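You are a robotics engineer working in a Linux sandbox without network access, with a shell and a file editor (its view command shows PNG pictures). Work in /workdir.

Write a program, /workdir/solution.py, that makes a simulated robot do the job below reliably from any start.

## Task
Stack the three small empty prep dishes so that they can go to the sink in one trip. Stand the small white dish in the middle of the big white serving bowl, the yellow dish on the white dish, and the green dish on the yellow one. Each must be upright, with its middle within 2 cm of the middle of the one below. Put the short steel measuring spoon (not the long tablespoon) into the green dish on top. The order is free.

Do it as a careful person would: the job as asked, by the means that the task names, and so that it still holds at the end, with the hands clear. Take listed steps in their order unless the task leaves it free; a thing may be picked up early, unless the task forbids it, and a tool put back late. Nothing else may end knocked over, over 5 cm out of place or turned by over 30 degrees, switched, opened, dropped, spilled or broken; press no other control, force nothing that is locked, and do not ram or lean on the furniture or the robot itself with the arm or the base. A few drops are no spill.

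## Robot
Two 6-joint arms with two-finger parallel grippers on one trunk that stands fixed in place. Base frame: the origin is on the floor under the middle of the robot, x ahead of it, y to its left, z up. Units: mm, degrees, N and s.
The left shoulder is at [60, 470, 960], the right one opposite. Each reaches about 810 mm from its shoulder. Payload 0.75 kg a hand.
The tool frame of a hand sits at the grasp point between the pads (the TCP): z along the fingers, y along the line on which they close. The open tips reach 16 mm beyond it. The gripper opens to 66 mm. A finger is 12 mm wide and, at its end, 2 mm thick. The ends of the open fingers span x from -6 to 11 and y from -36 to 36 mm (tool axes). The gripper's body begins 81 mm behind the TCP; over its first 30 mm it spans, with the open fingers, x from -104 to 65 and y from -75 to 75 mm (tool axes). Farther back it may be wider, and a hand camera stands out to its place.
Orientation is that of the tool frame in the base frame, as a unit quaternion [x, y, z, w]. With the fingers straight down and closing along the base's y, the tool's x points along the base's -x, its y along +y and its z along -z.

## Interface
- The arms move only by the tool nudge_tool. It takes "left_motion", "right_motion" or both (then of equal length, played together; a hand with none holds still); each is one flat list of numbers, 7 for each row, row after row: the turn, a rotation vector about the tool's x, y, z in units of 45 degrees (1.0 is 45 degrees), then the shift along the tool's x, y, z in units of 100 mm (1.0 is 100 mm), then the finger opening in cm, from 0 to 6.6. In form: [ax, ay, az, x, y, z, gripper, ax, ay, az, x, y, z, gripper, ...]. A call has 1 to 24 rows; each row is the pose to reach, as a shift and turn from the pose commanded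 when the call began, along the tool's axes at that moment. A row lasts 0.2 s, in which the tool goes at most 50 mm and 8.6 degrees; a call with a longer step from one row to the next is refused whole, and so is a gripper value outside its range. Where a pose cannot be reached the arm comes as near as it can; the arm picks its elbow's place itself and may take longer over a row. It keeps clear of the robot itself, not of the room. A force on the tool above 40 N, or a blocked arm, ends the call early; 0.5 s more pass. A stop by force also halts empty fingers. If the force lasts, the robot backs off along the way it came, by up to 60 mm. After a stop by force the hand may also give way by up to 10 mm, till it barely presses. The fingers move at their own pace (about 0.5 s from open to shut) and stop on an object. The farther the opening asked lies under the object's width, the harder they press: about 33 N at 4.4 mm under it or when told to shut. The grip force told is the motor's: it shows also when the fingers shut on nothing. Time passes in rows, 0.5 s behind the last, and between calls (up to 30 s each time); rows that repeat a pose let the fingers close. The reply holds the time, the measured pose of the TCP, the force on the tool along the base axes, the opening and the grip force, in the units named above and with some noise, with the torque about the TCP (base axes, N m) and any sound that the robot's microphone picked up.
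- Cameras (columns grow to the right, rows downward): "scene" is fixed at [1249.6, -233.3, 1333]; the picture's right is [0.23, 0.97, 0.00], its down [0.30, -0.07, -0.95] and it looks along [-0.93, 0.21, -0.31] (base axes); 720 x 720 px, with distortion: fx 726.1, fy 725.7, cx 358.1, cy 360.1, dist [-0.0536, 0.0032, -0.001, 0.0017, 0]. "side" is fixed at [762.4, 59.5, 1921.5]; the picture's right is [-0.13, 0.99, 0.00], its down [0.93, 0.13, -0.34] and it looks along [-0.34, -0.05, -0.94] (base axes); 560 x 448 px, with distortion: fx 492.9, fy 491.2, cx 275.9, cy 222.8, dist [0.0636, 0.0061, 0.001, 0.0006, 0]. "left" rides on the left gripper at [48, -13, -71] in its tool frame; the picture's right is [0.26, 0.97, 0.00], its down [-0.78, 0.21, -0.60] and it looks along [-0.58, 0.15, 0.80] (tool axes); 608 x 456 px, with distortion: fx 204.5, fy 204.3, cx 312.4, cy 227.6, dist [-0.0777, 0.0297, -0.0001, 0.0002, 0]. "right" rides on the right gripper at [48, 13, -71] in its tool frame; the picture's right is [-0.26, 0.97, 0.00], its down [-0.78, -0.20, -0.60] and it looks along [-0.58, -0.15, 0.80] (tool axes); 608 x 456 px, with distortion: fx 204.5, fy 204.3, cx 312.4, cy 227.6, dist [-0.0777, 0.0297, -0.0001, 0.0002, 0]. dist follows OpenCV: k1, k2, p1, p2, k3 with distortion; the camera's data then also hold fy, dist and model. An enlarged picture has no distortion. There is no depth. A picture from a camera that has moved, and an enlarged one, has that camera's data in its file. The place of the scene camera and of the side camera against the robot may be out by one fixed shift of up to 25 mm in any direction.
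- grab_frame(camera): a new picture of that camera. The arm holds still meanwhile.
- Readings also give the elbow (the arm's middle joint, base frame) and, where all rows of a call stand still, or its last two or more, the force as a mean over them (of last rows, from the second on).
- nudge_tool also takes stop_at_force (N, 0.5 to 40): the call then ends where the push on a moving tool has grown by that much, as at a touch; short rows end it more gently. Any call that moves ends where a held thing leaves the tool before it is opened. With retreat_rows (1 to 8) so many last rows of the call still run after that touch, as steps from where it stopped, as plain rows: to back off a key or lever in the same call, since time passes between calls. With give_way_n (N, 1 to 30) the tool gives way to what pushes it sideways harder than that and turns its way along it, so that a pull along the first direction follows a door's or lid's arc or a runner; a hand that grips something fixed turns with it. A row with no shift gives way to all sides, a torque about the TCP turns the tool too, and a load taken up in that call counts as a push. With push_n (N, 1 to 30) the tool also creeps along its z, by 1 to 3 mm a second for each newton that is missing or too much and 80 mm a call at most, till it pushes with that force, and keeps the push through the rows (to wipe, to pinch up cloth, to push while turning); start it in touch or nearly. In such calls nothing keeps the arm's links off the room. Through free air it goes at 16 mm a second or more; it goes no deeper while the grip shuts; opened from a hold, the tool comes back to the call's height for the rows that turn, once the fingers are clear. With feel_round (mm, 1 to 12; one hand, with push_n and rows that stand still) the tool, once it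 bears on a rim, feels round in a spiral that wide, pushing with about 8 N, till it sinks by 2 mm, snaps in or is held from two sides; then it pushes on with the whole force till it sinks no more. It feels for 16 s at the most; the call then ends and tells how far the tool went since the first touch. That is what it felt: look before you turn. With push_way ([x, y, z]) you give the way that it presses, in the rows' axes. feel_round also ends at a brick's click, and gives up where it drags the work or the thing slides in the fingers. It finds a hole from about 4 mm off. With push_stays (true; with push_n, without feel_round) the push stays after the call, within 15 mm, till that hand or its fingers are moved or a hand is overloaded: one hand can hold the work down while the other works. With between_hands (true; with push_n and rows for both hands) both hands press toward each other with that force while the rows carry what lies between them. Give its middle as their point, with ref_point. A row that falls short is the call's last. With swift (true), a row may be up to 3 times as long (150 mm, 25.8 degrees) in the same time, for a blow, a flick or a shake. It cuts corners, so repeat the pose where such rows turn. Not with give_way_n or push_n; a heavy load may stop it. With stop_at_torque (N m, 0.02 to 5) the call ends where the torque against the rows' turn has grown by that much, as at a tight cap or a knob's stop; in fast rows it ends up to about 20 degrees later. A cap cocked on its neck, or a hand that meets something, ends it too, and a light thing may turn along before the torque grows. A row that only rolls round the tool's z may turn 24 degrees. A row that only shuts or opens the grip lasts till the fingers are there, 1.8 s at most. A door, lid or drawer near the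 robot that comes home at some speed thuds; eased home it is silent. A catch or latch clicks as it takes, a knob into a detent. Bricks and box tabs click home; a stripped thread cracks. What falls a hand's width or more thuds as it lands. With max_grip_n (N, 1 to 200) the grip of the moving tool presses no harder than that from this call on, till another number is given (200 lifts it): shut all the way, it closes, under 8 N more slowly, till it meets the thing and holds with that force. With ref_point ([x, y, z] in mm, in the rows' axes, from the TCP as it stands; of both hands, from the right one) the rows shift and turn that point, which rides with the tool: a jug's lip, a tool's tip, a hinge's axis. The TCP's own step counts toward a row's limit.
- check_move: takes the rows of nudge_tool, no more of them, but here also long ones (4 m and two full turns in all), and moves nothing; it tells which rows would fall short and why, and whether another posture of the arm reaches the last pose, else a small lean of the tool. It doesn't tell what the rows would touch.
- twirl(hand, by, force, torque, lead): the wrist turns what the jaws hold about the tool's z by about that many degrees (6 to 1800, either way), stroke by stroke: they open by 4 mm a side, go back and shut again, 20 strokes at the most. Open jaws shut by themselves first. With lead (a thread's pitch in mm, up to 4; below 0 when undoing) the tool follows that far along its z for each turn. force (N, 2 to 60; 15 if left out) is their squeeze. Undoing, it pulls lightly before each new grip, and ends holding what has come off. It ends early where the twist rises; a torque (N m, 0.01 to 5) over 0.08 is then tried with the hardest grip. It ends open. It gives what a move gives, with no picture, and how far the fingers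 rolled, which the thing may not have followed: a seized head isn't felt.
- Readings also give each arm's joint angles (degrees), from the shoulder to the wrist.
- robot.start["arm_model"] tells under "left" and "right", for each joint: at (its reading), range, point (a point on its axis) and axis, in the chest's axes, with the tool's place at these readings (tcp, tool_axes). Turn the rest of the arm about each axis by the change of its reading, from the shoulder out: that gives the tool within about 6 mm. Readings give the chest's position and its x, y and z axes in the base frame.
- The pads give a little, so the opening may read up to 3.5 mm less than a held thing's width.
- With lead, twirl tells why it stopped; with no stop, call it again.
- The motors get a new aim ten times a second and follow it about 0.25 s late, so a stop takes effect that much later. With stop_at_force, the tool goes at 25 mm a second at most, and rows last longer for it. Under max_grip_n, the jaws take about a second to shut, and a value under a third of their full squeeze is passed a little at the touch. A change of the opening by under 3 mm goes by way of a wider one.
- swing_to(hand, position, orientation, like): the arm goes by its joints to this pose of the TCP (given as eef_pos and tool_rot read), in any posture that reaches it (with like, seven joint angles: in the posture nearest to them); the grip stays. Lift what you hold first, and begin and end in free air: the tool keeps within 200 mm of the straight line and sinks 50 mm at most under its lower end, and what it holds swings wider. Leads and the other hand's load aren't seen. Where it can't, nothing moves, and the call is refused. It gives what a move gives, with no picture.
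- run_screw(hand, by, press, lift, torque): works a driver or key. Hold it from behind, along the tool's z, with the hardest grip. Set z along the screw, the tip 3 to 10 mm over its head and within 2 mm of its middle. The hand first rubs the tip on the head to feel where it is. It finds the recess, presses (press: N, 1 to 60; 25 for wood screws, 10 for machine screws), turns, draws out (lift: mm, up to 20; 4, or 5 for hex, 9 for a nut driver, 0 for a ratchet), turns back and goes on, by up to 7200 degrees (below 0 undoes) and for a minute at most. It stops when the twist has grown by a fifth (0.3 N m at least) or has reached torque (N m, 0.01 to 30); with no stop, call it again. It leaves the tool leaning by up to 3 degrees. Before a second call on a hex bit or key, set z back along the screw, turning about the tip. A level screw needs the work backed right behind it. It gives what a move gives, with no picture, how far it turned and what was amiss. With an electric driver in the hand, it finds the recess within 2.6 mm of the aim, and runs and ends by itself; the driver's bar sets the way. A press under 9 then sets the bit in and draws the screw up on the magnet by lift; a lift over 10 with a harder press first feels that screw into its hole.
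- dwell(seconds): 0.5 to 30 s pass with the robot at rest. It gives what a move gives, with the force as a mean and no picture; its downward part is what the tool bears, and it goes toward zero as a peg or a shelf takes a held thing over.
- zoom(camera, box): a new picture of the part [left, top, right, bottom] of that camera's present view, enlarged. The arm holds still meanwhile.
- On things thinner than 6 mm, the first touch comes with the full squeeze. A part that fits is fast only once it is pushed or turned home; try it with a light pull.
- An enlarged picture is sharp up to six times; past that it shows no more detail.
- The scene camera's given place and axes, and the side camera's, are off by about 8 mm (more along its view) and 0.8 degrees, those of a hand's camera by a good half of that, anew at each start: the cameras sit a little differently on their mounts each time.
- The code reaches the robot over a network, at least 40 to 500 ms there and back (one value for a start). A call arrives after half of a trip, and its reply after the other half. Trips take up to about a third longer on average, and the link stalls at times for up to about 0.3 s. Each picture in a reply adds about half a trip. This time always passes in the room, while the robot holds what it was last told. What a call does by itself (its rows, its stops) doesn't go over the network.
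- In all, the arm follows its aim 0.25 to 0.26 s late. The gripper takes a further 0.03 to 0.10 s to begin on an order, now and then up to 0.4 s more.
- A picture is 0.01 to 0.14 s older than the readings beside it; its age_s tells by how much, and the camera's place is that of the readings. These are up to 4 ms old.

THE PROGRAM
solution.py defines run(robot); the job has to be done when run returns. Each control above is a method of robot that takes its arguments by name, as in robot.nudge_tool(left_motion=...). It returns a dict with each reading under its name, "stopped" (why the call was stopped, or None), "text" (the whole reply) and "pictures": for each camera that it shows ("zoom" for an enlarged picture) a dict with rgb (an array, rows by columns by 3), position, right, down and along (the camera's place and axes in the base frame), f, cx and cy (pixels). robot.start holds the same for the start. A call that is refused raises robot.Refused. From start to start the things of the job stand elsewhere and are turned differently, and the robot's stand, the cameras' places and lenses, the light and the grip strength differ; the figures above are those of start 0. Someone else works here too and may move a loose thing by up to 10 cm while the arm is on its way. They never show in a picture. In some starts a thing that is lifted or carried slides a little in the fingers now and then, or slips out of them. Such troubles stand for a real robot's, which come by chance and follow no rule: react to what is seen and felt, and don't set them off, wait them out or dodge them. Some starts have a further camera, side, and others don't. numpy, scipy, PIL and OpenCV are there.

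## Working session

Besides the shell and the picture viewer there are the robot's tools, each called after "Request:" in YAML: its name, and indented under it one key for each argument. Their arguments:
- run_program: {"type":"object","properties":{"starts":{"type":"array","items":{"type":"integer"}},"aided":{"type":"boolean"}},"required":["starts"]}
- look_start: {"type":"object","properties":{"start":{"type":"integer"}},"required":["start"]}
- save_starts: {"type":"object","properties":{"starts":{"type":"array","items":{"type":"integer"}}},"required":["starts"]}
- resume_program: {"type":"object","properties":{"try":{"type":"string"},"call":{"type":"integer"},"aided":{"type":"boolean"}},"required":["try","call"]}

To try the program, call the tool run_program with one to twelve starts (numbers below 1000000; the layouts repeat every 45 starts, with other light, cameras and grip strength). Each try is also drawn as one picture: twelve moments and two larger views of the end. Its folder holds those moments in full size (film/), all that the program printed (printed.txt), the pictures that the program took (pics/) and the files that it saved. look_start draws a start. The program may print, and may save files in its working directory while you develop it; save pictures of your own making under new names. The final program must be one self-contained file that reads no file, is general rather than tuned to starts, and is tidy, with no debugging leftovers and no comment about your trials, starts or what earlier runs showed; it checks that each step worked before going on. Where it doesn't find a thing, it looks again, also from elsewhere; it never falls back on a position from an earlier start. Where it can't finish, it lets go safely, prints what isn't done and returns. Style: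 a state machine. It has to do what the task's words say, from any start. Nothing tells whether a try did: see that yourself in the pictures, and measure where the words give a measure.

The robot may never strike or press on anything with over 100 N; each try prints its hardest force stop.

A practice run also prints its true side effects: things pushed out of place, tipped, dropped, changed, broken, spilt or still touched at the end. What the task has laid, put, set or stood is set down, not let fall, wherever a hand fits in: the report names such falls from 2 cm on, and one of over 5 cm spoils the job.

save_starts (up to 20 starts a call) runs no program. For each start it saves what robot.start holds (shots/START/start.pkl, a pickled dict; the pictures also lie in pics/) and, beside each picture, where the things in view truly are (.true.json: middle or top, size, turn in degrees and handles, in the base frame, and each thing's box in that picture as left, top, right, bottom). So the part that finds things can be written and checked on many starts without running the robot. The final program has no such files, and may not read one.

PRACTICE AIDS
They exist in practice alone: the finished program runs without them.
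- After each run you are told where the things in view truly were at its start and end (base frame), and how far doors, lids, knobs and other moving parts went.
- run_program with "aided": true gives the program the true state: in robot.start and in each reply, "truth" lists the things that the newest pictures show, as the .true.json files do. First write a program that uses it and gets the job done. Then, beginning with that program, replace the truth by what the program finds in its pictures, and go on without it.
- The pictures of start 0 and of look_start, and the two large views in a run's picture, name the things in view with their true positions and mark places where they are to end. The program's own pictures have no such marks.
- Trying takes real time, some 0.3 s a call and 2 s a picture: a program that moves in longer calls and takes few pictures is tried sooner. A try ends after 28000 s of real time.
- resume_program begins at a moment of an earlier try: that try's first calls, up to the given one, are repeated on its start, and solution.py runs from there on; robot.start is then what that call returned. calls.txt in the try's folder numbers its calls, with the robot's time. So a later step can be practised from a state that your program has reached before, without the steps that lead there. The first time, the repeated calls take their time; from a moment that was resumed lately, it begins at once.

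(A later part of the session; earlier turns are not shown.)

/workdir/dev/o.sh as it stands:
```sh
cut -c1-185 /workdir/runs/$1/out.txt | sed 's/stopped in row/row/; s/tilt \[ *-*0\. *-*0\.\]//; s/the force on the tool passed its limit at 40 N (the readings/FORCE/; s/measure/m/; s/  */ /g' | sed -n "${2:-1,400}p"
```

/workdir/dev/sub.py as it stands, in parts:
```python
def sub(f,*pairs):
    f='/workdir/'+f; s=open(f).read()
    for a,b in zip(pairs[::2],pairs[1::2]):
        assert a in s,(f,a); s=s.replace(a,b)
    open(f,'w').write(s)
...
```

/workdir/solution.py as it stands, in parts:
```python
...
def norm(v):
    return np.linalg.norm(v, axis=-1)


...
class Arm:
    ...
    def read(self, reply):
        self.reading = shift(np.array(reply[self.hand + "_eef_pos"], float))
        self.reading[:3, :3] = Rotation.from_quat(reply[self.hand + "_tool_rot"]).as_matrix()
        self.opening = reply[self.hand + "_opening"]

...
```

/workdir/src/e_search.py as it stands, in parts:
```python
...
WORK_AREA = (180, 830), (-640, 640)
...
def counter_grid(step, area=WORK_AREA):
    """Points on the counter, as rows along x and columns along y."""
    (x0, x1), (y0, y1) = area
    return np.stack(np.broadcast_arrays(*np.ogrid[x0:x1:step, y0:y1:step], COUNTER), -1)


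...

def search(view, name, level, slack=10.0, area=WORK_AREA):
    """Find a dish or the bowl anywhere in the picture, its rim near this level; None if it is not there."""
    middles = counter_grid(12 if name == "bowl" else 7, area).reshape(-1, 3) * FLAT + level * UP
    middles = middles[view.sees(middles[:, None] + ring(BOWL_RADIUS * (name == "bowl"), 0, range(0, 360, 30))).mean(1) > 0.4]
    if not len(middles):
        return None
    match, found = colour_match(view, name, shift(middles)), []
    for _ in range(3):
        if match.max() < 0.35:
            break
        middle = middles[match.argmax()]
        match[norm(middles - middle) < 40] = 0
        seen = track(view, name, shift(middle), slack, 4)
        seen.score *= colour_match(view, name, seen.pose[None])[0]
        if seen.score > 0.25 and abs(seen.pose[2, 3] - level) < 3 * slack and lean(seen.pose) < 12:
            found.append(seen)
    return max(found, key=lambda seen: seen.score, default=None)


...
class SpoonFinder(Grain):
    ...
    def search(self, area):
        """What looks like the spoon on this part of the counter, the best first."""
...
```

```bash
cd /workdir && sh dev/o.sh 027_start225 | head -150
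```

```text
2 find bowl q0.97 s0.71 err [-5.7 -4.1 7.8] [-0.3 1.4 -0. ]
2 find white MISS 
2 find yellow MISS 
2 find green q0.68 s0.49 err [-6.4 3.9 1.1] [-0.4 1.6 0.8]
4 find spoon q0.73 s0.73 err [2.7 2.6 0. ] tilt (179, 0, 178.0, 0) [-0.4 1.6 0.8]
7 find bowl q0.78 s0.34 err [ 4.8 -42.9 -19. ] [2.6 0.2 0.6]
7 find white q0.89 s0.70 err [-7.9 -8.6 3.3] [-3.1 -0.2 0.9]
7 find yellow q0.78 s0.65 err [-15.9 -10.8 -1.2] [-2.5 -0.3 1.4]
7 find green MISS 
7 t18 SURVEY None left -> INSPECT open 66.0 
9 refind bowl q0.91 s0.76 err [-4.5 -3.9 0.7] [-4.3 0.3 0.5]
9 t25 INSPECT white left -> LOCATE open 66.0 [354.0, 303.0, 933.0] tilt 0
11 refind white q0.88 s0.79 err [-4.6 -2.6 1. ] [-5.6 0.4 0.5]
11 t30 LOCATE white left -> PLAN open 66.0 [354.0, 303.0, 933.0] tilt 0
11 t30 PLAN white left -> APPROACH open 66.0 [354.0, 303.0, 933.0] tilt 0 tilt 25 tip [ 4.2 42. -18. ] stop None
14 m white q0.88 s0.76 err [-0.6 2. -0.1] [-5.5 0.9 0.4]
16 m white q0.78 s0.69 err [ 0.1 2.3 -0.5] [-4.9 1. 0.2]
18 m white q0.67 s0.60 err [ 0.4 2.2 -0.8] [-4.5 1. 0.2]
18 t46 APPROACH white left -> GRASP open 30.0 [354.0, 303.0, 933.0] tilt 0
21 held True open 5.8 tip [ 4. 40.7 -18.1] tilt 25 err [-0.7 2.3 -0.2] [-0.8 -0.4] 1
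21 t50 GRASP white left -> CARRY open 5.8 [358.0, 303.0, 953.0] tilt 1
23 TEXT [442.9, 84.8, 1081.5] [-15.6, 16.0, -11.3] ['heard: thud']
27 t62 RECOVER white left -> INSPECT open 29.8 [417.0, 134.0, 933.0] tilt 0
29 refind bowl q0.87 s0.75 err [-2.3 -2. 0.3] [-4.7 0.8 0. ]
29 find white MISS 
29 t65 INSPECT white left -> LOCATE open 65.8 [417.0, 134.0, 933.0] tilt 0
31 refind white MISS 
33 refind white q0.86 s0.57 err [-5.6 -1.1 0.2] [-5. 1. 0.2]
33 t76 LOCATE white left -> PLAN open 65.8 [417.0, 134.0, 933.0] tilt 0
33 t76 PLAN white left -> APPROACH open 65.8 [417.0, 134.0, 933.0] tilt 0 tilt 25 tip [ 4.2 42. -18. ] stop None
36 m white q0.79 s0.70 err [-3.7 0.2 -0.1] [-4.6 1.1 0.2]
38 m white q0.81 s0.72 err [-3.6 -0.1 -0.3] [-4.2 1.1 0.3]
40 m white q0.76 s0.68 err [-3.3 -0. -0.4] [-4. 1.2 0.3]
40 t97 APPROACH white left -> GRASP open 29.8 [417.0, 134.0, 933.0] tilt 0
43 held True open 4.3 tip [ 6. 40.5 -18.7] tilt 25 err [-3.3 -1.7 0. ] [-0.5 -3. ] 3
43 t102 GRASP white left -> CARRY open 4.3 [411.0, 155.0, 952.0] tilt 3
46 held True open 4.3 tip [ 6. 40.5 -18.7] tilt 25 err [-2.9 1. 1. ] [-0.1 -0.7] 1
46 stack q0.93 s0.61 change [-0.3 0.7 -0.5] tilt [ 0.3 -0.7]
46 t108 CARRY white left -> SET_DOWN open 4.3 [407.0, 36.0, 1046.0] tilt 1
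49 held True open 4.3 tip [ 6. 40.5 -18.7] tilt 25 err [-2.7 0.9 0.1] [ 0.1 -0.1] 1
49 support bowl True change [0. 0.8 0.1] rel [ 0.3 -1.7 -0.2]
51 held True open 4.3 tip [ 6.3 40.1 -18.6] tilt 25 err [-2.2 0.8 0.3] [ 0.1 -1. ] 1
51 support bowl True change [-0.1 0.2 -0.5] rel [-0.2 -1.4 -0.9]
57 t133 SET_DOWN white left -> INSPECT open 30.2 [459.0, -19.0, 941.0] tilt 0
59 refind bowl q0.89 s0.75 err [-2.2 -2. 0.3] [-4.8 0.8 -0.1]
59 m white q0.70 s0.63 err [-4.6 0.4 2.7] [-4.8 0.8 -0.1]
59 t138 INSPECT yellow left -> LOCATE open 66.0 [704.0, 138.0, 933.0] tilt 0
61 refind yellow q0.89 s0.80 err [-6.3 0.5 0.4] [-4.7 0.9 0.8]
61 t142 LOCATE yellow left -> PLAN open 66.0 [704.0, 138.0, 933.0] tilt 0
61 t142 PLAN yellow left -> APPROACH open 66.0 [704.0, 138.0, 933.0] tilt 0 tilt 46 tip [ 6.2 42. -12. ] stop None
66 m yellow q0.88 s0.78 err [-3.9 1.1 -0.3] [-3.9 1.1 0.9]
68 m yellow q0.88 s0.78 err [-3.6 1.1 -0.3] [-3.6 1.1 0.9]
71 m yellow q0.84 s0.70 err [-3. 1. -0.4] [-3.6 1. 0.8]
71 t159 APPROACH yellow left -> GRASP open 30.0 [704.0, 138.0, 933.0] tilt 0
74 held True open 6.0 tip [ 7.6 41.1 -10.3] tilt 47 err [-3.2 0.6 -0.1] [ 0.5 -1.5] 1
74 t163 GRASP yellow left -> CARRY open 6.0 [698.0, 141.0, 948.0] tilt 1
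80 t177 RECOVER yellow left -> INSPECT open 30.0 [504.0, 40.0, 983.0] tilt 47
82 refind bowl q0.90 s0.75 err [-3.4 -2. 0.6] [-3.8 0.8 0.4]
82 m white q0.81 s0.71 err [-6.9 0.9 3.5] [-3.8 0.8 0.4]
82 find yellow q0.74 s0.61 err [-14.7 -15.1 -7.2] tilt [-24.3 -32.6] [-3.8 0.8 0.4]
82 t181 INSPECT yellow left -> LOCATE open 66.0 [504.0, 40.0, 983.0] tilt 47
84 refind yellow q0.76 s0.70 err [-13.9 -14.8 -7.4] tilt [-24.1 -32.8] [-3.8 0.8 0.4]
84 t189 LOCATE yellow left -> PLAN open 66.0 [504.0, 40.0, 983.0] tilt 47
85 t201 PLAN yellow right -> APPROACH open 66.0 [504.0, 40.0, 983.0] tilt 47 tilt 10 tip [ 1.6 42. -18. ] stop [ 430. -220. 956.]
89 m yellow q0.71 s0.64 err [ -9.6 -11.4 -8. ] tilt [-23.9 -33.6] [-0.4 1.6 0.8]
92 m yellow q0.69 s0.62 err [-11. -10.5 -7.7] tilt [-24. -34.] [-0.4 1.6 0.8]
96 m yellow q0.66 s0.58 err [-10.9 -10.6 -7.6] tilt [-23.9 -34.4] [-0.4 1.6 0.8]
96 t218 APPROACH yellow right -> GRASP open 30.0 [504.0, 40.0, 983.0] tilt 47
99 held True open 5.3 tip [ 2.8 40.3 -16.5] tilt 10 err [ -9.7 -11.7 -8.9] [-22.2 -35.9] 48
99 t222 GRASP yellow right -> CARRY open 5.3 [505.0, 43.0, 1001.0] tilt 48
101 t230 CARRY yellow right -> SET_DOWN open 5.3 [428.0, -222.0, 1059.0] tilt 1
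103 held True open 5.3 tip [ 3.6 41.1 -18.5] tilt 10 err [ 2.1 -1.5 2. ] [ 0.4 -0.9] 1
105 held True open 5.3 tip [ 3.4 41.1 -18.3] tilt 10 err [ 2.2 -0.7 2.1] [ 0. -0.1] 1
111 t245 SET_DOWN yellow right -> INSPECT open 30.2 [428.0, -219.0, 933.0] tilt 0
113 refind bowl q0.95 s0.81 err [-0.3 2.1 0. ] [-0.2 2.4 1.3]
113 m white q0.67 s0.60 err [-2.8 -0.6 3.2] [-0.2 2.4 1.3]
113 find yellow MISS 
113 t248 INSPECT yellow right -> LOCATE open 66.0 [428.0, -219.0, 933.0] tilt 0
115 refind yellow q0.82 s0.74 err [-3.6 -0.2 1. ] [-1.6 2.4 1.3]
115 t254 LOCATE yellow right -> PLAN open 66.0 [428.0, -219.0, 933.0] tilt 0
115 t254 PLAN yellow right -> APPROACH open 66.0 [428.0, -219.0, 933.0] tilt 0 tilt 25 tip [ 4.2 -42. -18. ] stop None
118 m yellow q0.80 s0.70 err [-2.2 -2.8 0.3] [-1.9 2.5 0.5]
120 m yellow q0.77 s0.69 err [-2.7 -2.2 -0.3] [-1.6 2.4 0.5]
122 m yellow q0.73 s0.65 err [-2.4 -1.8 -0.1] [-1.5 2.4 0.6]
122 t264 APPROACH yellow right -> GRASP open 30.0 [428.0, -219.0, 933.0] tilt 0
125 held True open 5.8 tip [ 3.5 -40.5 -18.8] tilt 25 err [-3.4 -0.4 0.1] [-1. 2.8] 3
125 t268 GRASP yellow right -> CARRY open 5.8 [430.0, -220.0, 950.0] tilt 3
128 held True open 5.8 tip [ 3.5 -40.9 -18.4] tilt 25 err [-0.9 -0.3 0.3] [0.1 1.1] 1
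128 stack q0.72 s0.55 change [-0.2 -1.4 -0.3] tilt [-0.4 -0.2]
128 t275 CARRY yellow right -> SET_DOWN open 5.8 [424.0, -46.0, 1049.0] tilt 1
131 held True open 5.8 tip [ 3.6 -40.7 -18.2] tilt 25 err [-1.1 -1.4 0.9] [0.2 0.4] 1
131 support white True change [-0.1 -0.7 0.1] rel [-0.4 0.2 -0.9]
133 held True open 5.8 tip [ 3.7 -40.8 -18.9] tilt 24 err [-1.6 -1.6 1.2] [-0.7 -0.4] 0
133 support white True change [-0.1 -0.2 -0.2] rel [-0.1 0.2 -1.4]
139 t293 SET_DOWN yellow right -> INSPECT open 30.0 [447.0, -23.0, 987.0] tilt 0
141 refind bowl q0.94 s0.80 err [ 0.3 2.1 -0.4] [-0.9 2.5 1.1]
141 m yellow q0.58 s0.53 err [-0.7 0.5 -0.9] [-0.9 2.5 1.1]
141 t297 INSPECT green right -> LOCATE open 66.0 [592.0, -230.0, 933.0] tilt 0
143 refind green q0.69 s0.62 err [-5.4 1.1 0.2] [-0.9 2.4 1.1]
143 t302 LOCATE green right -> PLAN open 66.0 [592.0, -230.0, 933.0] tilt 0
143 t302 PLAN green right -> APPROACH open 66.0 [592.0, -230.0, 933.0] tilt 0 tilt 31 tip [ 5.4 -42. -18. ] stop None
146 m green q0.77 s0.67 err [-3.6 -0.5 -0. ] [-0.8 2.4 0.8]
148 m green q0.74 s0.66 err [-3.5 0.1 -0.1] [-0.7 2.5 0.6]
150 m green q0.69 s0.62 err [-3.2 0.4 -0.2] [-0.6 2.5 0.5]
150 t312 APPROACH green right -> GRASP open 30.0 [592.0, -230.0, 933.0] tilt 0
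153 held True open 5.5 tip [ 5.5 -40.2 -18.9] tilt 30 err [-4.5 2.6 -0.2] [-3.2 4. ] 5
153 t317 GRASP green right -> CARRY open 5.5 [592.0, -233.0, 947.0] tilt 5
159 t329 RECOVER green right -> INSPECT open 30.5 [488.0, -87.0, 993.0] tilt 47
161 refind bowl q0.94 s0.81 err [1. 2.4 0.3] [-1.1 2.6 1. ]
161 m yellow q0.61 s0.49 err [-0.1 1. -1.1] [-1.1 2.6 1. ]
161 find yellow q0.61 s0.43 err [ 0.6 2.2 -3.3] [-1.1 2.6 1. ]
161 t332 INSPECT yellow right -> LOCATE open 65.5 [437.0, -6.0, 987.0] tilt 0
163 refind yellow q0.62 s0.56 err [ 0.5 1.4 -1.7] [-1.1 2.6 1. ]
163 t339 LOCATE yellow right -> PLAN open 65.5 [437.0, -6.0, 987.0] tilt 0
163 t339 PLAN yellow right -> APPROACH open 65.5 [437.0, -6.0, 987.0] tilt 0 tilt 28 tip [ 4.8 -42. -18. ] stop [ 430. -215. 956.]
167 m yellow q0.63 s0.57 err [-1.6 -1.1 0.9] [-1.1 2.6 1. ]
169 m yellow q0.68 s0.61 err [-1.4 -1.5 1.1] [-1.1 2.6 1. ]
171 m yellow q0.58 s0.51 err [-1.1 -1.3 0.3] [-1.1 2.6 1. ]
171 t359 APPROACH yellow right -> GRASP open 30.5 [437.0, -6.0, 987.0] tilt 0
174 held True open 5.0 tip [ 4.5 -40.4 -20.3] tilt 28 err [-0.8 -1.6 0.3] [ 0.7 -0.1] 1
174 t363 GRASP yellow right -> CARRY open 5.0 [436.0, -9.0, 1007.0] tilt 1
176 t370 CARRY yellow right -> SET_DOWN open 5.0 [432.0, -214.0, 1057.0] tilt 1
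178 held True open 5.0 tip [ 4.7 -40.6 -19.8] tilt 28 err [-1.5 -2.2 0.5] [0. 0.] 0
180 held True open 5.0 tip [ 4.4 -40.3 -19.6] tilt 28 err [-2.3 -1.4 0.5] [-0.2 -0. ] 1
186 t385 SET_DOWN yellow right -> INSPECT open 30.0 [433.0, -214.0, 933.0] tilt 0
188 refind bowl q0.94 s0.80 err [-0.3 2.7 -0. ] [-1.2 2.7 1.3]
188 m white q0.64 s0.57 err [-0.6 3.4 -3.8] [-1.2 2.7 1.3]
188 find white q0.63 s0.57 err [-0.3 3.8 -4.7] [-1.2 2.7 1.3]
188 t389 INSPECT white right -> LOCATE open 66.0 [446.0, -24.0, 941.0] tilt 0
190 refind white q0.63 s0.58 err [-0.3 3.1 -4.3] [-1.2 2.7 1.3]
190 t394 LOCATE white right -> PLAN open 66.0 [446.0, -24.0, 941.0] tilt 0
190 t394 PLAN white right -> APPROACH open 66.0 [446.0, -24.0, 941.0] tilt 0 tilt 22 tip [ 3.6 -42. -18. ] stop None
195 m white q0.56 s0.50 err [-1.7 -0.5 -1. ] [-1.2 2.7 1.3]
197 m white MISS 
197 t407 APPROACH white right -> LOCATE open 30.0 [446.0, -12.0, 941.0] tilt 0
200 refind white q0.68 s0.61 err [-1.1 3.5 -4.5] [-1.2 2.7 1.3]
200 t413 LOCATE white right -> PLAN open 66.0 [446.0, -12.0, 941.0] tilt 0
200 t413 PLAN white right -> APPROACH open 66.0 [446.0, -12.0, 941.0] tilt 0 tilt 22 tip [ 3. -42. -15.] stop None
203 m white q0.60 s0.54 err [-2.3 1.4 -1.6] [-1.2 2.7 1.3]
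205 m white q0.53 s0.48 err [-2.4 0.5 -0.3] [-1.2 2.7 1.3]
207 t427 APPROACH white right -> LOCATE open 30.0 [448.0, -9.0, 941.0] tilt 0
210 refind white q0.71 s0.64 err [-0.8 3.4 -4.7] [-1.2 2.7 1.3]
210 t433 LOCATE white right -> PLAN open 66.0 [448.0, -9.0, 941.0] tilt 0
210 t433 PLAN white right -> APPROACH open 66.0 [448.0, -9.0, 941.0] tilt 0 tilt 25 tip [ 3.5 -42. -15. ] stop None
214 m white q0.55 s0.50 err [-1.8 0.4 -5. ] [-1.2 2.7 1.3]
216 m white q0.51 s0.45 err [-1.4 -1.6 -1.7] [-1.2 2.7 1.3]
218 t449 APPROACH white right -> LOCATE open 30.0 [450.0, -6.0, 941.0] tilt 0
221 refind white q0.73 s0.66 err [-0.2 3.3 -5. ] [-1.2 2.7 1.3]
221 t455 LOCATE white right -> PLAN open 66.0 [450.0, -6.0, 941.0] tilt 0
221 t455 PLAN white right -> APPROACH open 66.0 [450.0, -6.0, 941.0] tilt 0 tilt 19 tip [ 2.6 42. -15. ] stop None
```

```bash
cd /workdir && cp -r src src_ctx9 && python - <<'E'
exec(open('dev/sub.py').read())
sub('src/e_search.py', 'def search(view, name, level, slack=10.0, area=WORK_AREA):', 'def search(view, name, level, slack):',
    'counter_grid(12 if name == "bowl" else 7, area)', 'counter_grid(12 if name == "bowl" else 7)')
E
sh dev/build.sh; cat dev/sub.py; diff <(cat src_ctx9/[a-f]_*.py) solution.py; grep -n -i "spy\|truth\|open(\|pickle" solution.py; cp solution.py dev/solution_028.py
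```

```text
def sub(f,*pairs):
    f='/workdir/'+f; s=open(f).read()
    for a,b in zip(pairs[::2],pairs[1::2]):
        assert a in s,(f,a); s=s.replace(a,b)
    open(f,'w').write(s)
def between(f,a,b,new):
    f='/workdir/'+f; s=open(f).read(); i=s.index(a); j=s.index(b,i+1) if b else len(s)
    open(f,'w').write(s[:i]+new+s[j:])
862c862
< def search(view, name, level, slack=10.0, area=WORK_AREA):
---
> def search(view, name, level, slack):
864c864
<     middles = counter_grid(12 if name == "bowl" else 7, area).reshape(-1, 3) * FLAT + level * UP
---
>     middles = counter_grid(12 if name == "bowl" else 7).reshape(-1, 3) * FLAT + level * UP
```

Request:
run_program:
  starts: [227,228,229,230,231,232,233,234,235,236,237,238]
  aided: false

```text
start 227: the program ran to its end; ended at 271 s after 128 calls; force stops 0; side effects: none; picture: runs/028_start227/film.png
truly, at the start (base frame, mm): dish of diced onion middle [512.0, 350.0, 933.0], turned -8.0 degrees; serving bowl top [440.0, 55.0, 918.0], turned 71.0 degrees; dish of chopped cilantro middle [657.0, 258.0, 933.0], turned 179.0 degrees; dish of lime juice middle [664.0, -134.0, 933.0], turned 95.0 degrees; steel measuring spoon middle [520.0, -253.0, 919.0], turned 170.0 degrees; serving bowl middle [440.0, 55.0, 960.0], turned 71.0 degrees
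truly, at the end (base frame, mm): dish of diced onion middle [441.0, 53.0, 941.0], turned -59.0 degrees; serving bowl top [440.0, 55.0, 918.0], turned 71.0 degrees; dish of chopped cilantro middle [435.0, 59.0, 987.0], turned 134.0 degrees; dish of lime juice middle [427.0, 62.0, 1033.0], turned 116.0 degrees; steel measuring spoon middle [453.0, 78.0, 1047.0], turned -150.0 degrees
The dishes are stacked and the spoon is in the green one.

start 228: the program ran to its end; ended at 341 s after 157 calls; force stops 0; side effects: none; picture: runs/028_start228/film.png
truly, at the start (base frame, mm): dish of diced onion middle [363.0, 265.0, 933.0], turned 37.0 degrees; serving bowl top [408.0, 45.0, 918.0], turned -2.0 degrees; dish of chopped cilantro middle [573.0, 262.0, 933.0], turned 33.0 degrees; dish of lime juice middle [634.0, -167.0, 933.0], turned -174.0 degrees; steel measuring spoon middle [434.0, -254.0, 919.0], turned 153.0 degrees; serving bowl middle [408.0, 45.0, 960.0], turned -2.0 degrees
truly, at the end (base frame, mm): dish of diced onion middle [407.0, 45.0, 941.0], turned 14.0 degrees; serving bowl top [408.0, 45.0, 918.0], turned -2.0 degrees; dish of chopped cilantro middle [400.0, 50.0, 987.0], turned -4.0 degrees; dish of lime juice middle [395.0, 54.0, 1033.0], turned -134.0 degrees; steel measuring spoon middle [420.0, 76.0, 1047.0], turned -135.0 degrees
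truly, parts that move: second worktop cupboard drawer slides from 0 (shut) to 340 (open) mm: 0 at the start, 0 to 0 on the way, 0 at the end; third worktop cupboard drawer slides from 0 (shut) to 340 (open) mm: 0 at the start, 0 to 0 on the way, 0 at the end
CARRY: stopped in row 9 (left hand): the held thing left the tool; the commanded pose is now the measured one
The dishes are stacked and the spoon is in the green one.

start 229: the program ran to its end; ended at 245 s after 128 calls; force stops 0; side effects: none; picture: runs/028_start229/film.png
truly, at the start (base frame, mm): dish of diced onion middle [386.0, 323.0, 933.0], turned -9.0 degrees; serving bowl top [410.0, 54.0, 918.0], turned -90.0 degrees; dish of chopped cilantro middle [650.0, 265.0, 933.0], turned -135.0 degrees; dish of lime juice middle [487.0, -160.0, 933.0], turned -78.0 degrees; steel measuring spoon middle [314.0, -230.0, 919.0], turned 158.0 degrees; serving bowl middle [410.0, 54.0, 960.0], turned -90.0 degrees; potato masher middle [560.0, 474.0, 940.0], turned -90.0 degrees
truly, at the end (base frame, mm): dish of diced onion middle [407.0, 53.0, 941.0], turned -40.0 degrees; serving bowl top [410.0, 54.0, 918.0], turned -90.0 degrees; dish of chopped cilantro middle [400.0, 58.0, 987.0], turned -134.0 degrees; dish of lime juice middle [393.0, 63.0, 1033.0], turned -38.0 degrees; steel measuring spoon middle [412.0, 95.0, 1047.0], turned -123.0 degrees; potato masher middle [560.0, 474.0, 940.0], turned -90.0 degrees
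truly, parts that move: fourth worktop cupboard drawer slides from 0 (shut) to 340 (open) mm: 0 at the start, 0 to 0 on the way, 0 at the end
The dishes are stacked and the spoon is in the green one.

start 230: the program ran to its end; ended at 354 s after 142 calls; force stops 0; side effects: none; picture: runs/028_start230/film.png
truly, at the start (base frame, mm): dish of diced onion middle [311.0, 253.0, 933.0], turned 61.0 degrees; serving bowl top [369.0, -66.0, 918.0], turned -87.0 degrees; dish of chopped cilantro middle [611.0, 80.0, 933.0], turned 68.0 degrees; dish of lime juice middle [608.0, -120.0, 933.0], turned 59.0 degrees; steel measuring spoon middle [404.0, -283.0, 919.0], turned 86.0 degrees; serving bowl middle [369.0, -66.0, 960.0], turned -87.0 degrees
truly, at the end (base frame, mm): dish of diced onion middle [368.0, -66.0, 941.0], turned 41.0 degrees; serving bowl top [369.0, -66.0, 918.0], turned -87.0 degrees; dish of chopped cilantro middle [371.0, -58.0, 987.0], turned 44.0 degrees; dish of lime juice middle [371.0, -50.0, 1033.0], turned 83.0 degrees; steel measuring spoon middle [400.0, -57.0, 1046.0], turned 174.0 degrees; potato masher middle [560.0, 396.0, 940.0], turned -90.0 degrees
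truly, parts that move: second worktop cupboard drawer slides from 0 (shut) to 340 (open) mm: 0 at the start, 0 to 0 on the way, 0 at the end
The dishes are stacked and the spoon is in the green one.

start 231: the program ran to its end; ended at 432 s after 188 calls; force stops 0; side effects: none; picture: runs/028_start231/film.png
truly, at the start (base frame, mm): dish of diced onion middle [404.0, 300.0, 933.0], turned 138.0 degrees; serving bowl top [506.0, -72.0, 918.0], turned -108.0 degrees; dish of chopped cilantro middle [532.0, 163.0, 933.0], turned 166.0 degrees; dish of lime juice middle [562.0, -303.0, 933.0], turned -60.0 degrees; steel measuring spoon middle [426.0, -301.0, 919.0], turned 33.0 degrees; serving bowl middle [506.0, -72.0, 960.0], turned -108.0 degrees
truly, at the end (base frame, mm): dish of diced onion middle [477.0, -45.0, 941.0], turned 121.0 degrees; serving bowl top [479.0, -41.0, 918.0], turned -116.0 degrees; dish of chopped cilantro middle [476.0, -40.0, 987.0], turned 158.0 degrees; dish of lime juice middle [472.0, -30.0, 1033.0], turned -56.0 degrees; steel measuring spoon middle [499.0, -25.0, 1046.0], turned -163.0 degrees
CARRY: stopped in row 1 (right hand): the held thing left the tool; the commanded pose is now the measured one
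The dishes are stacked and the spoon is in the green one.

start 232: the program ran to its end; ended at 355 s after 168 calls; force stops 0; side effects: none; picture: runs/028_start232/film.png
truly, at the start (base frame, mm): dish of diced onion middle [585.0, 335.0, 933.0], turned -61.0 degrees; serving bowl top [591.0, -24.0, 918.0], turned 177.0 degrees; dish of chopped cilantro middle [619.0, 195.0, 933.0], turned -68.0 degrees; dish of lime juice middle [724.0, -255.0, 933.0], turned -109.0 degrees; steel measuring spoon middle [600.0, -349.0, 919.0], turned -100.0 degrees; kitchen scale tare button middle [464.0, 875.0, 929.0], slid to -0.0 (shut 0.0, open 2.0); serving bowl middle [591.0, -24.0, 960.0], turned 177.0 degrees
truly, at the end (base frame, mm): dish of diced onion middle [550.0, -7.0, 941.0], turned -83.0 degrees; serving bowl top [558.0, -11.0, 918.0], turned 175.0 degrees; dish of chopped cilantro middle [549.0, -2.0, 987.0], turned -72.0 degrees; dish of lime juice middle [546.0, 3.0, 1033.0], turned -76.0 degrees; steel measuring spoon middle [570.0, 19.0, 1047.0], turned -143.0 degrees
truly, parts that move: kitchen scale tare button slides from 0 (shut) to 2 (open) mm: -0 at the start, -0 to -0 on the way, -0 at the end; second worktop cupboard drawer slides from 0 (shut) to 340 (open) mm: 0 at the start, 0 to 0 on the way, 0 at the end; third worktop cupboard drawer slides from 0 (shut) to 340 (open) mm: 0 at the start, 0 to 0 on the way, 0 at the end
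The dishes are stacked and the spoon is in the green one.

start 233: the program ran to its end; ended at 255 s after 128 calls; force stops 0; side effects: none; picture: runs/028_start233/film.png
truly, at the start (base frame, mm): dish of diced onion middle [370.0, 272.0, 933.0], turned 159.0 degrees; serving bowl top [400.0, -17.0, 918.0], turned 172.0 degrees; dish of chopped cilantro middle [613.0, 189.0, 933.0], turned 169.0 degrees; dish of lime juice middle [629.0, -266.0, 933.0], turned -1.0 degrees; steel measuring spoon middle [317.0, -309.0, 919.0], turned -126.0 degrees; serving bowl middle [400.0, -17.0, 960.0], turned 172.0 degrees
truly, at the end (base frame, mm): dish of diced onion middle [399.0, -19.0, 941.0], turned 152.0 degrees; serving bowl top [400.0, -17.0, 918.0], turned 172.0 degrees; dish of chopped cilantro middle [393.0, -10.0, 987.0], turned 163.0 degrees; dish of lime juice middle [389.0, -4.0, 1033.0], turned 56.0 degrees; steel measuring spoon middle [422.0, 2.0, 1047.0], turned -159.0 degrees; potato masher middle [560.0, 409.0, 940.0], turned -90.0 degrees
truly, parts that move: third worktop cupboard drawer slides from 0 (shut) to 340 (open) mm: 0 at the start, 0 to 0 on the way, 0 at the end
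The dishes are stacked and the spoon is in the green one.

start 234: the program ran to its end; ended at 308 s after 150 calls; force stops 0; side effects: none; picture: runs/028_start234/film.png
truly, at the start (base frame, mm): dish of diced onion middle [456.0, 314.0, 933.0], turned 18.0 degrees; serving bowl top [519.0, -1.0, 918.0], turned 177.0 degrees; dish of chopped cilantro middle [597.0, 218.0, 933.0], turned -115.0 degrees; dish of lime juice middle [658.0, -295.0, 933.0], turned 15.0 degrees; steel measuring spoon middle [448.0, -309.0, 919.0], turned -82.0 degrees; serving bowl middle [519.0, -1.0, 960.0], turned 177.0 degrees
truly, at the end (base frame, mm): dish of diced onion middle [476.0, -3.0, 941.0], turned 13.0 degrees; serving bowl top [478.0, -4.0, 918.0], turned -173.0 degrees; dish of chopped cilantro middle [469.0, 2.0, 987.0], turned -141.0 degrees; dish of lime juice middle [464.0, 7.0, 1033.0], turned 33.0 degrees; steel measuring spoon middle [489.0, 29.0, 1047.0], turned -135.0 degrees
truly, parts that move: second worktop cupboard drawer slides from 0 (shut) to 340 (open) mm: 0 at the start, 0 to 0 on the way, 0 at the end; third worktop cupboard drawer slides from 0 (shut) to 340 (open) mm: 0 at the start, 0 to 0 on the way, 0 at the end
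The dishes are stacked and the spoon is in the green one.

start 235: the program ran to its end; ended at 356 s after 170 calls; force stops 0; side effects: none; picture: runs/028_start235/film.png
truly, at the start (base frame, mm): dish of diced onion middle [449.0, 272.0, 933.0], turned 51.0 degrees; serving bowl top [535.0, -50.0, 918.0], turned -90.0 degrees; dish of chopped cilantro middle [732.0, 145.0, 933.0], turned -81.0 degrees; dish of lime juice middle [693.0, -267.0, 933.0], turned 168.0 degrees; steel measuring spoon middle [432.0, -283.0, 919.0], turned 106.0 degrees; serving bowl middle [535.0, -50.0, 960.0], turned -90.0 degrees
truly, at the end (base frame, mm): dish of diced onion middle [498.0, -52.0, 941.0], turned 23.0 degrees; serving bowl top [496.0, -51.0, 918.0], turned -96.0 degrees; dish of chopped cilantro middle [494.0, -46.0, 987.0], turned -126.0 degrees; dish of lime juice middle [492.0, -41.0, 1033.0], turned -178.0 degrees; steel measuring spoon middle [522.0, -39.0, 1047.0], turned -168.0 degrees
truly, parts that move: second worktop cupboard drawer slides from 0 (shut) to 340 (open) mm: 0 at the start, 0 to 0 on the way, 0 at the end
The dishes are stacked and the spoon is in the green one.

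start 236: the program ran to its end; ended at 276 s after 140 calls; force stops 0; side effects: none; picture: runs/028_start236/film.png
truly, at the start (base frame, mm): dish of diced onion middle [428.0, 473.0, 933.0], turned 18.0 degrees; serving bowl top [383.0, 158.0, 918.0], turned -75.0 degrees; dish of chopped cilantro middle [629.0, 251.0, 933.0], turned -180.0 degrees; dish of lime juice middle [597.0, -7.0, 933.0], turned -85.0 degrees; steel measuring spoon middle [415.0, -144.0, 919.0], turned -102.0 degrees; serving bowl middle [383.0, 158.0, 960.0], turned -75.0 degrees; potato masher middle [560.0, 558.0, 940.0], turned -90.0 degrees; fork middle [640.0, 558.0, 921.0], turned -90.0 degrees
truly, at the end (base frame, mm): dish of diced onion middle [385.0, 156.0, 941.0], turned -30.0 degrees; serving bowl top [383.0, 158.0, 918.0], turned -75.0 degrees; dish of chopped cilantro middle [379.0, 161.0, 987.0], turned -164.0 degrees; dish of lime juice middle [374.0, 166.0, 1033.0], turned -91.0 degrees; steel measuring spoon middle [406.0, 172.0, 1047.0], turned 173.0 degrees; serving bowl middle [383.0, 158.0, 960.0], turned -75.0 degrees; potato masher middle [560.0, 558.0, 940.0], turned -90.0 degrees
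The dishes are stacked and the spoon is in the green one.

start 237: the program ran to its end; ended at 274 s after 136 calls; force stops 0; side effects: none; picture: runs/028_start237/film.png
truly, at the start (base frame, mm): dish of diced onion middle [505.0, 353.0, 933.0], turned -13.0 degrees; serving bowl top [417.0, 117.0, 918.0], turned -93.0 degrees; dish of chopped cilantro middle [706.0, 319.0, 933.0], turned -167.0 degrees; dish of lime juice middle [646.0, -104.0, 933.0], turned 7.0 degrees; steel measuring spoon middle [460.0, -235.0, 919.0], turned -115.0 degrees; serving bowl middle [417.0, 117.0, 960.0], turned -93.0 degrees
truly, at the end (base frame, mm): dish of diced onion middle [415.0, 114.0, 941.0], turned -40.0 degrees; serving bowl top [417.0, 117.0, 918.0], turned -93.0 degrees; dish of chopped cilantro middle [408.0, 120.0, 987.0], turned 156.0 degrees; dish of lime juice middle [406.0, 127.0, 1033.0], turned 27.0 degrees; steel measuring spoon middle [429.0, 145.0, 1046.0], turned -147.0 degrees
truly, parts that move: second worktop cupboard drawer slides from 0 (shut) to 340 (open) mm: 0 at the start, 0 to 0 on the way, 0 at the end; third worktop cupboard drawer slides from 0 (shut) to 340 (open) mm: 0 at the start, 0 to 0 on the way, 0 at the end
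The dishes are stacked and the spoon is in the green one.

start 238: the program ran to its end; ended at 283 s after 142 calls; force stops 0; side effects: none; picture: runs/028_start238/film.png
truly, at the start (base frame, mm): dish of diced onion middle [315.0, 273.0, 933.0], turned 78.0 degrees; serving bowl top [382.0, 58.0, 918.0], turned 92.0 degrees; dish of chopped cilantro middle [591.0, 186.0, 933.0], turned -97.0 degrees; dish of lime juice middle [627.0, -55.0, 933.0], turned -153.0 degrees; steel measuring spoon middle [387.0, -180.0, 919.0], turned 28.0 degrees; serving bowl middle [382.0, 58.0, 960.0], turned 92.0 degrees; potato masher middle [560.0, 475.0, 940.0], turned -90.0 degrees
truly, at the end (base frame, mm): dish of diced onion middle [382.0, 56.0, 941.0], turned 59.0 degrees; serving bowl top [382.0, 58.0, 918.0], turned 92.0 degrees; dish of chopped cilantro middle [379.0, 62.0, 987.0], turned -124.0 degrees; dish of lime juice middle [378.0, 71.0, 1033.0], turned -131.0 degrees; steel measuring spoon middle [406.0, 84.0, 1047.0], turned -180.0 degrees; potato masher middle [560.0, 475.0, 940.0], turned -90.0 degrees
truly, parts that move: third worktop cupboard drawer slides from 0 (shut) to 340 (open) mm: 0 at the start, 0 to 0 on the way, 0 at the end
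The dishes are stacked and the spoon is in the green one.
```

```bash
cd /workdir && cmp solution.py dev/solution_028.py && ls runs/028_start227 runs/028_start227/film && python - <<'E'
import numpy as np
# true end positions from the run's reply: bowl at start, bowl, white, yellow, green, spoon
R={227:[(440,55),(440,55),(441,53,941),(435,59,987),(427,62,1033),(453,78,1047)],
228:[(408,45),(408,45),(407,45,941),(400,50,987),(395,54,1033),(420,76,1047)],
229:[(410,54),(410,54),(407,53,941),(400,58,987),(393,63,1033),(412,95,1047)],
230:[(369,-66),(369,-66),(368,-66,941),(371,-58,987),(371,-50,1033),(400,-57,1046)],
231:[(506,-72),(479,-41),(477,-45,941),(476,-40,987),(472,-30,1033),(499,-25,1046)],
232:[(591,-24),(558,-11),(550,-7,941),(549,-2,987),(546,3,1033),(570,19,1047)],
233:[(400,-17),(400,-17),(399,-19,941),(393,-10,987),(389,-4,1033),(422,2,1047)],
234:[(519,-1),(478,-4),(476,-3,941),(469,2,987),(464,7,1033),(489,29,1047)],
235:[(535,-50),(496,-51),(498,-52,941),(494,-46,987),(492,-41,1033),(522,-39,1047)],
236:[(383,158),(383,158),(385,156,941),(379,161,987),(374,166,1033),(406,172,1047)],
237:[(417,117),(417,117),(415,114,941),(408,120,987),(406,127,1033),(429,145,1046)],
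238:[(382,58),(382,58),(382,56,941),(379,62,987),(378,71,1033),(406,84,1047)]}
for k,v in R.items():
    p=[np.array(x[:2],float) for x in v]
    print(k,'bowl moved %.0f'%np.linalg.norm(p[1]-p[0]),'offsets',[round(float(np.linalg.norm(p[i+1]-p[i])),1) for i in (1,2,3,4)])
E
```

```text
runs/028_start227:
calls.txt
film
film.png
pics
printed.txt
solution.py

runs/028_start227/film:
00_0s.png
01_18s.png
02_40s.png
03_62s.png
04_78s.png
05_94s.png
06_115s.png
07_139s.png
08_165s.png
09_200s.png
10_240s.png
11_271s.png
227 bowl moved 0 offsets [2.2, 8.5, 8.5, 30.5]
228 bowl moved 0 offsets [1.0, 8.6, 6.4, 33.3]
229 bowl moved 0 offsets [3.2, 8.6, 8.6, 37.2]
230 bowl moved 0 offsets [1.0, 8.5, 8.0, 29.8]
231 bowl moved 41 offsets [4.5, 5.1, 10.8, 27.5]
232 bowl moved 35 offsets [8.9, 5.1, 5.8, 28.8]
233 bowl moved 0 offsets [2.2, 10.8, 7.2, 33.5]
234 bowl moved 41 offsets [2.2, 8.6, 7.1, 33.3]
235 bowl moved 39 offsets [2.2, 7.2, 5.4, 30.1]
236 bowl moved 0 offsets [2.8, 7.8, 7.1, 32.6]
237 bowl moved 0 offsets [3.6, 9.2, 7.3, 29.2]
238 bowl moved 0 offsets [2.0, 6.7, 9.1, 30.9]
```

View /workdir/runs/028_start231/film.png

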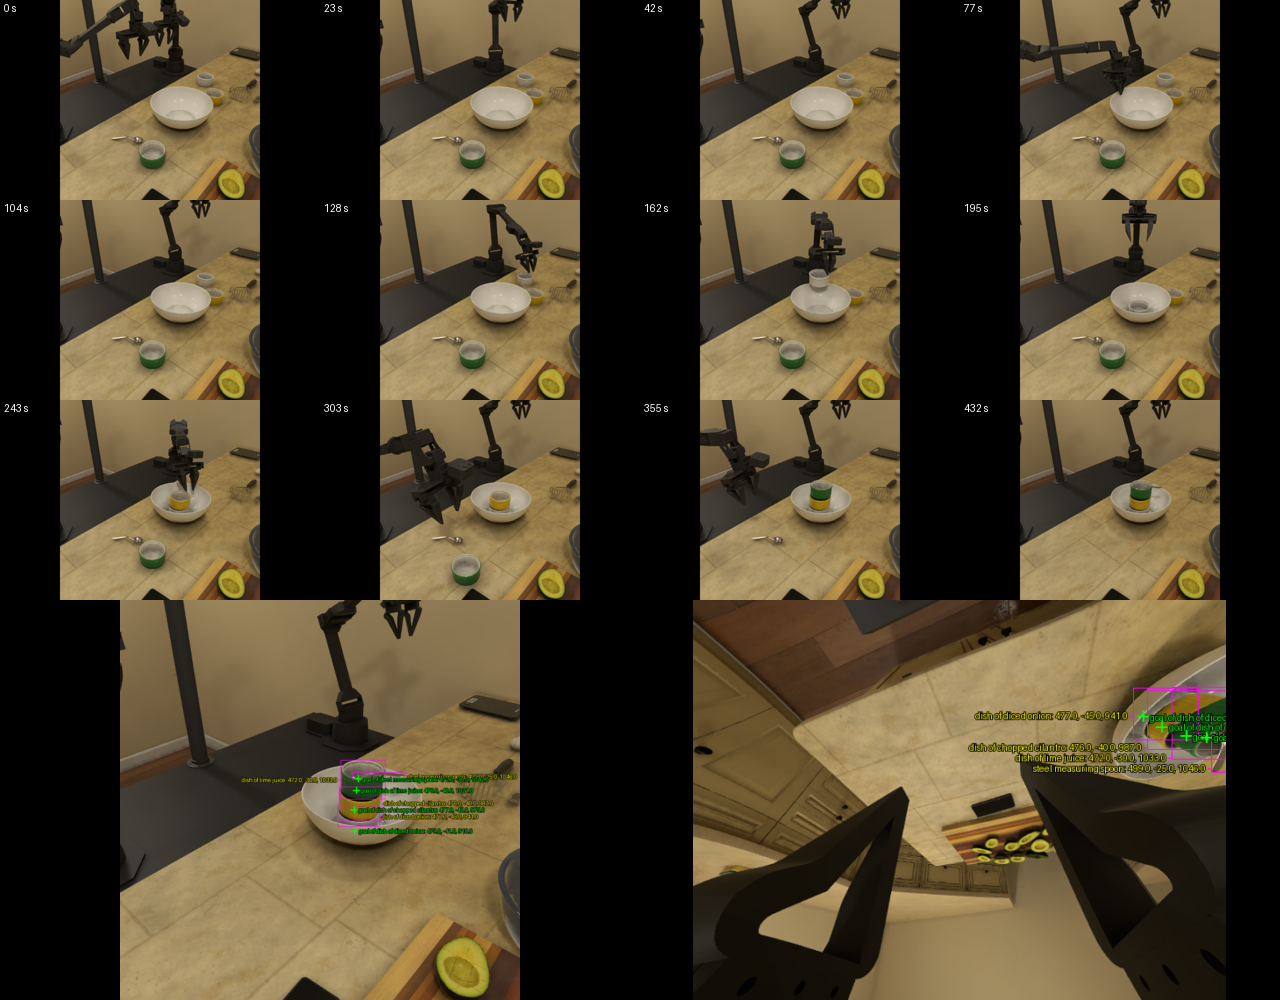

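View /workdir/runs/028_start228/film.png

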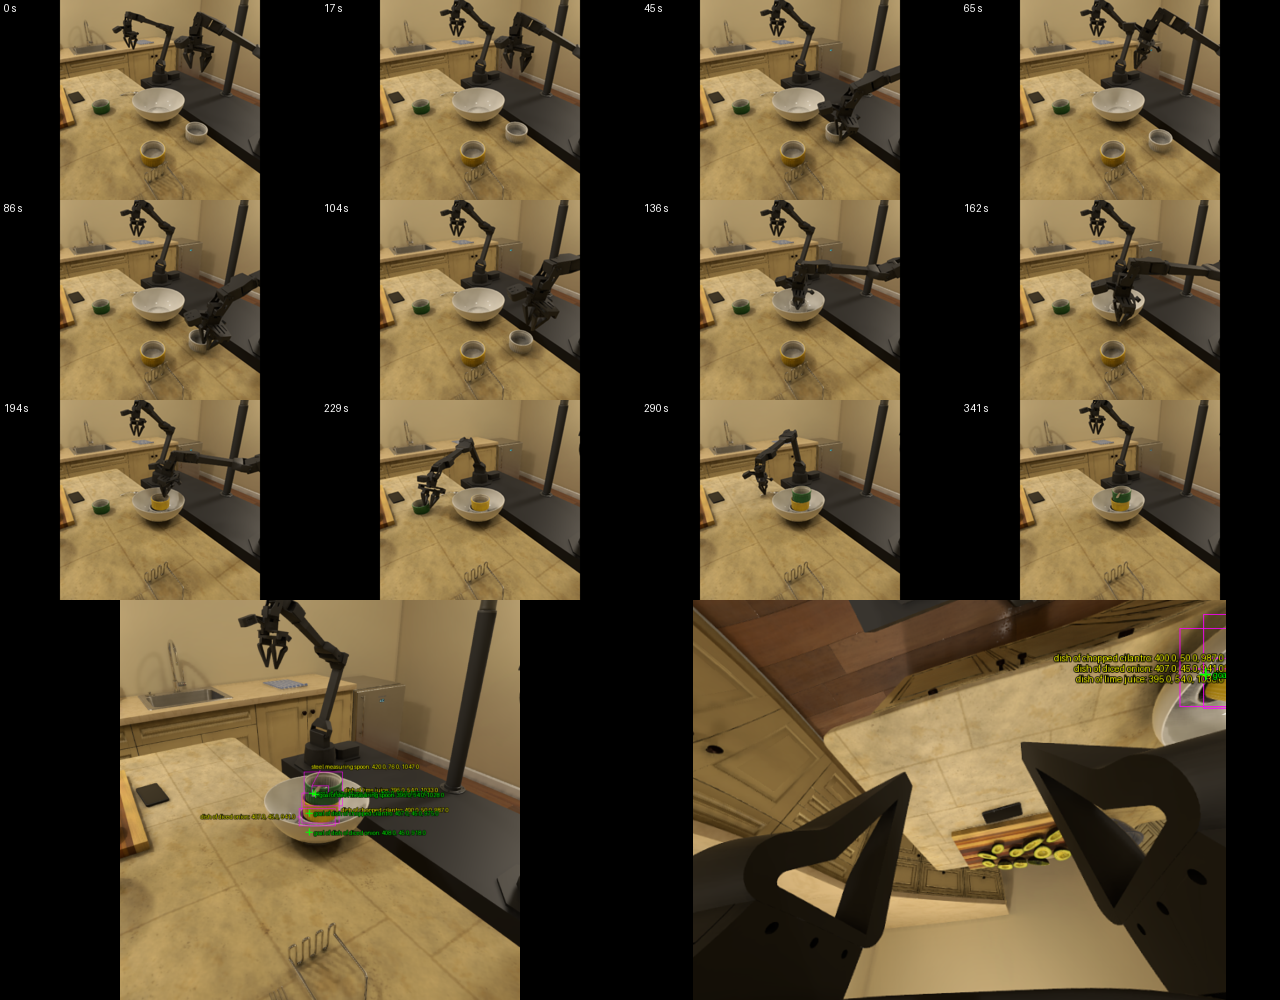

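```bash
cd /workdir && python - <<'E'
import glob
from PIL import Image, ImageDraw
ims=[]
for s in range(227,239):
    z=sorted(glob.glob(f'runs/028_start{s}/pics/*zoom*.png'))
    im=Image.open(z[-1]).convert('RGB'); im.thumbnail((320,300)); ImageDraw.Draw(im).text((4,4),str(s),fill=(255,0,0)); ims.append(im)
M=Image.new('RGB',(1280,900))
for i,im in enumerate(ims): M.paste(im,(i%4*320,i//4*300))
M.save('dev/end028.png')
E
```

```text
(no output)
```

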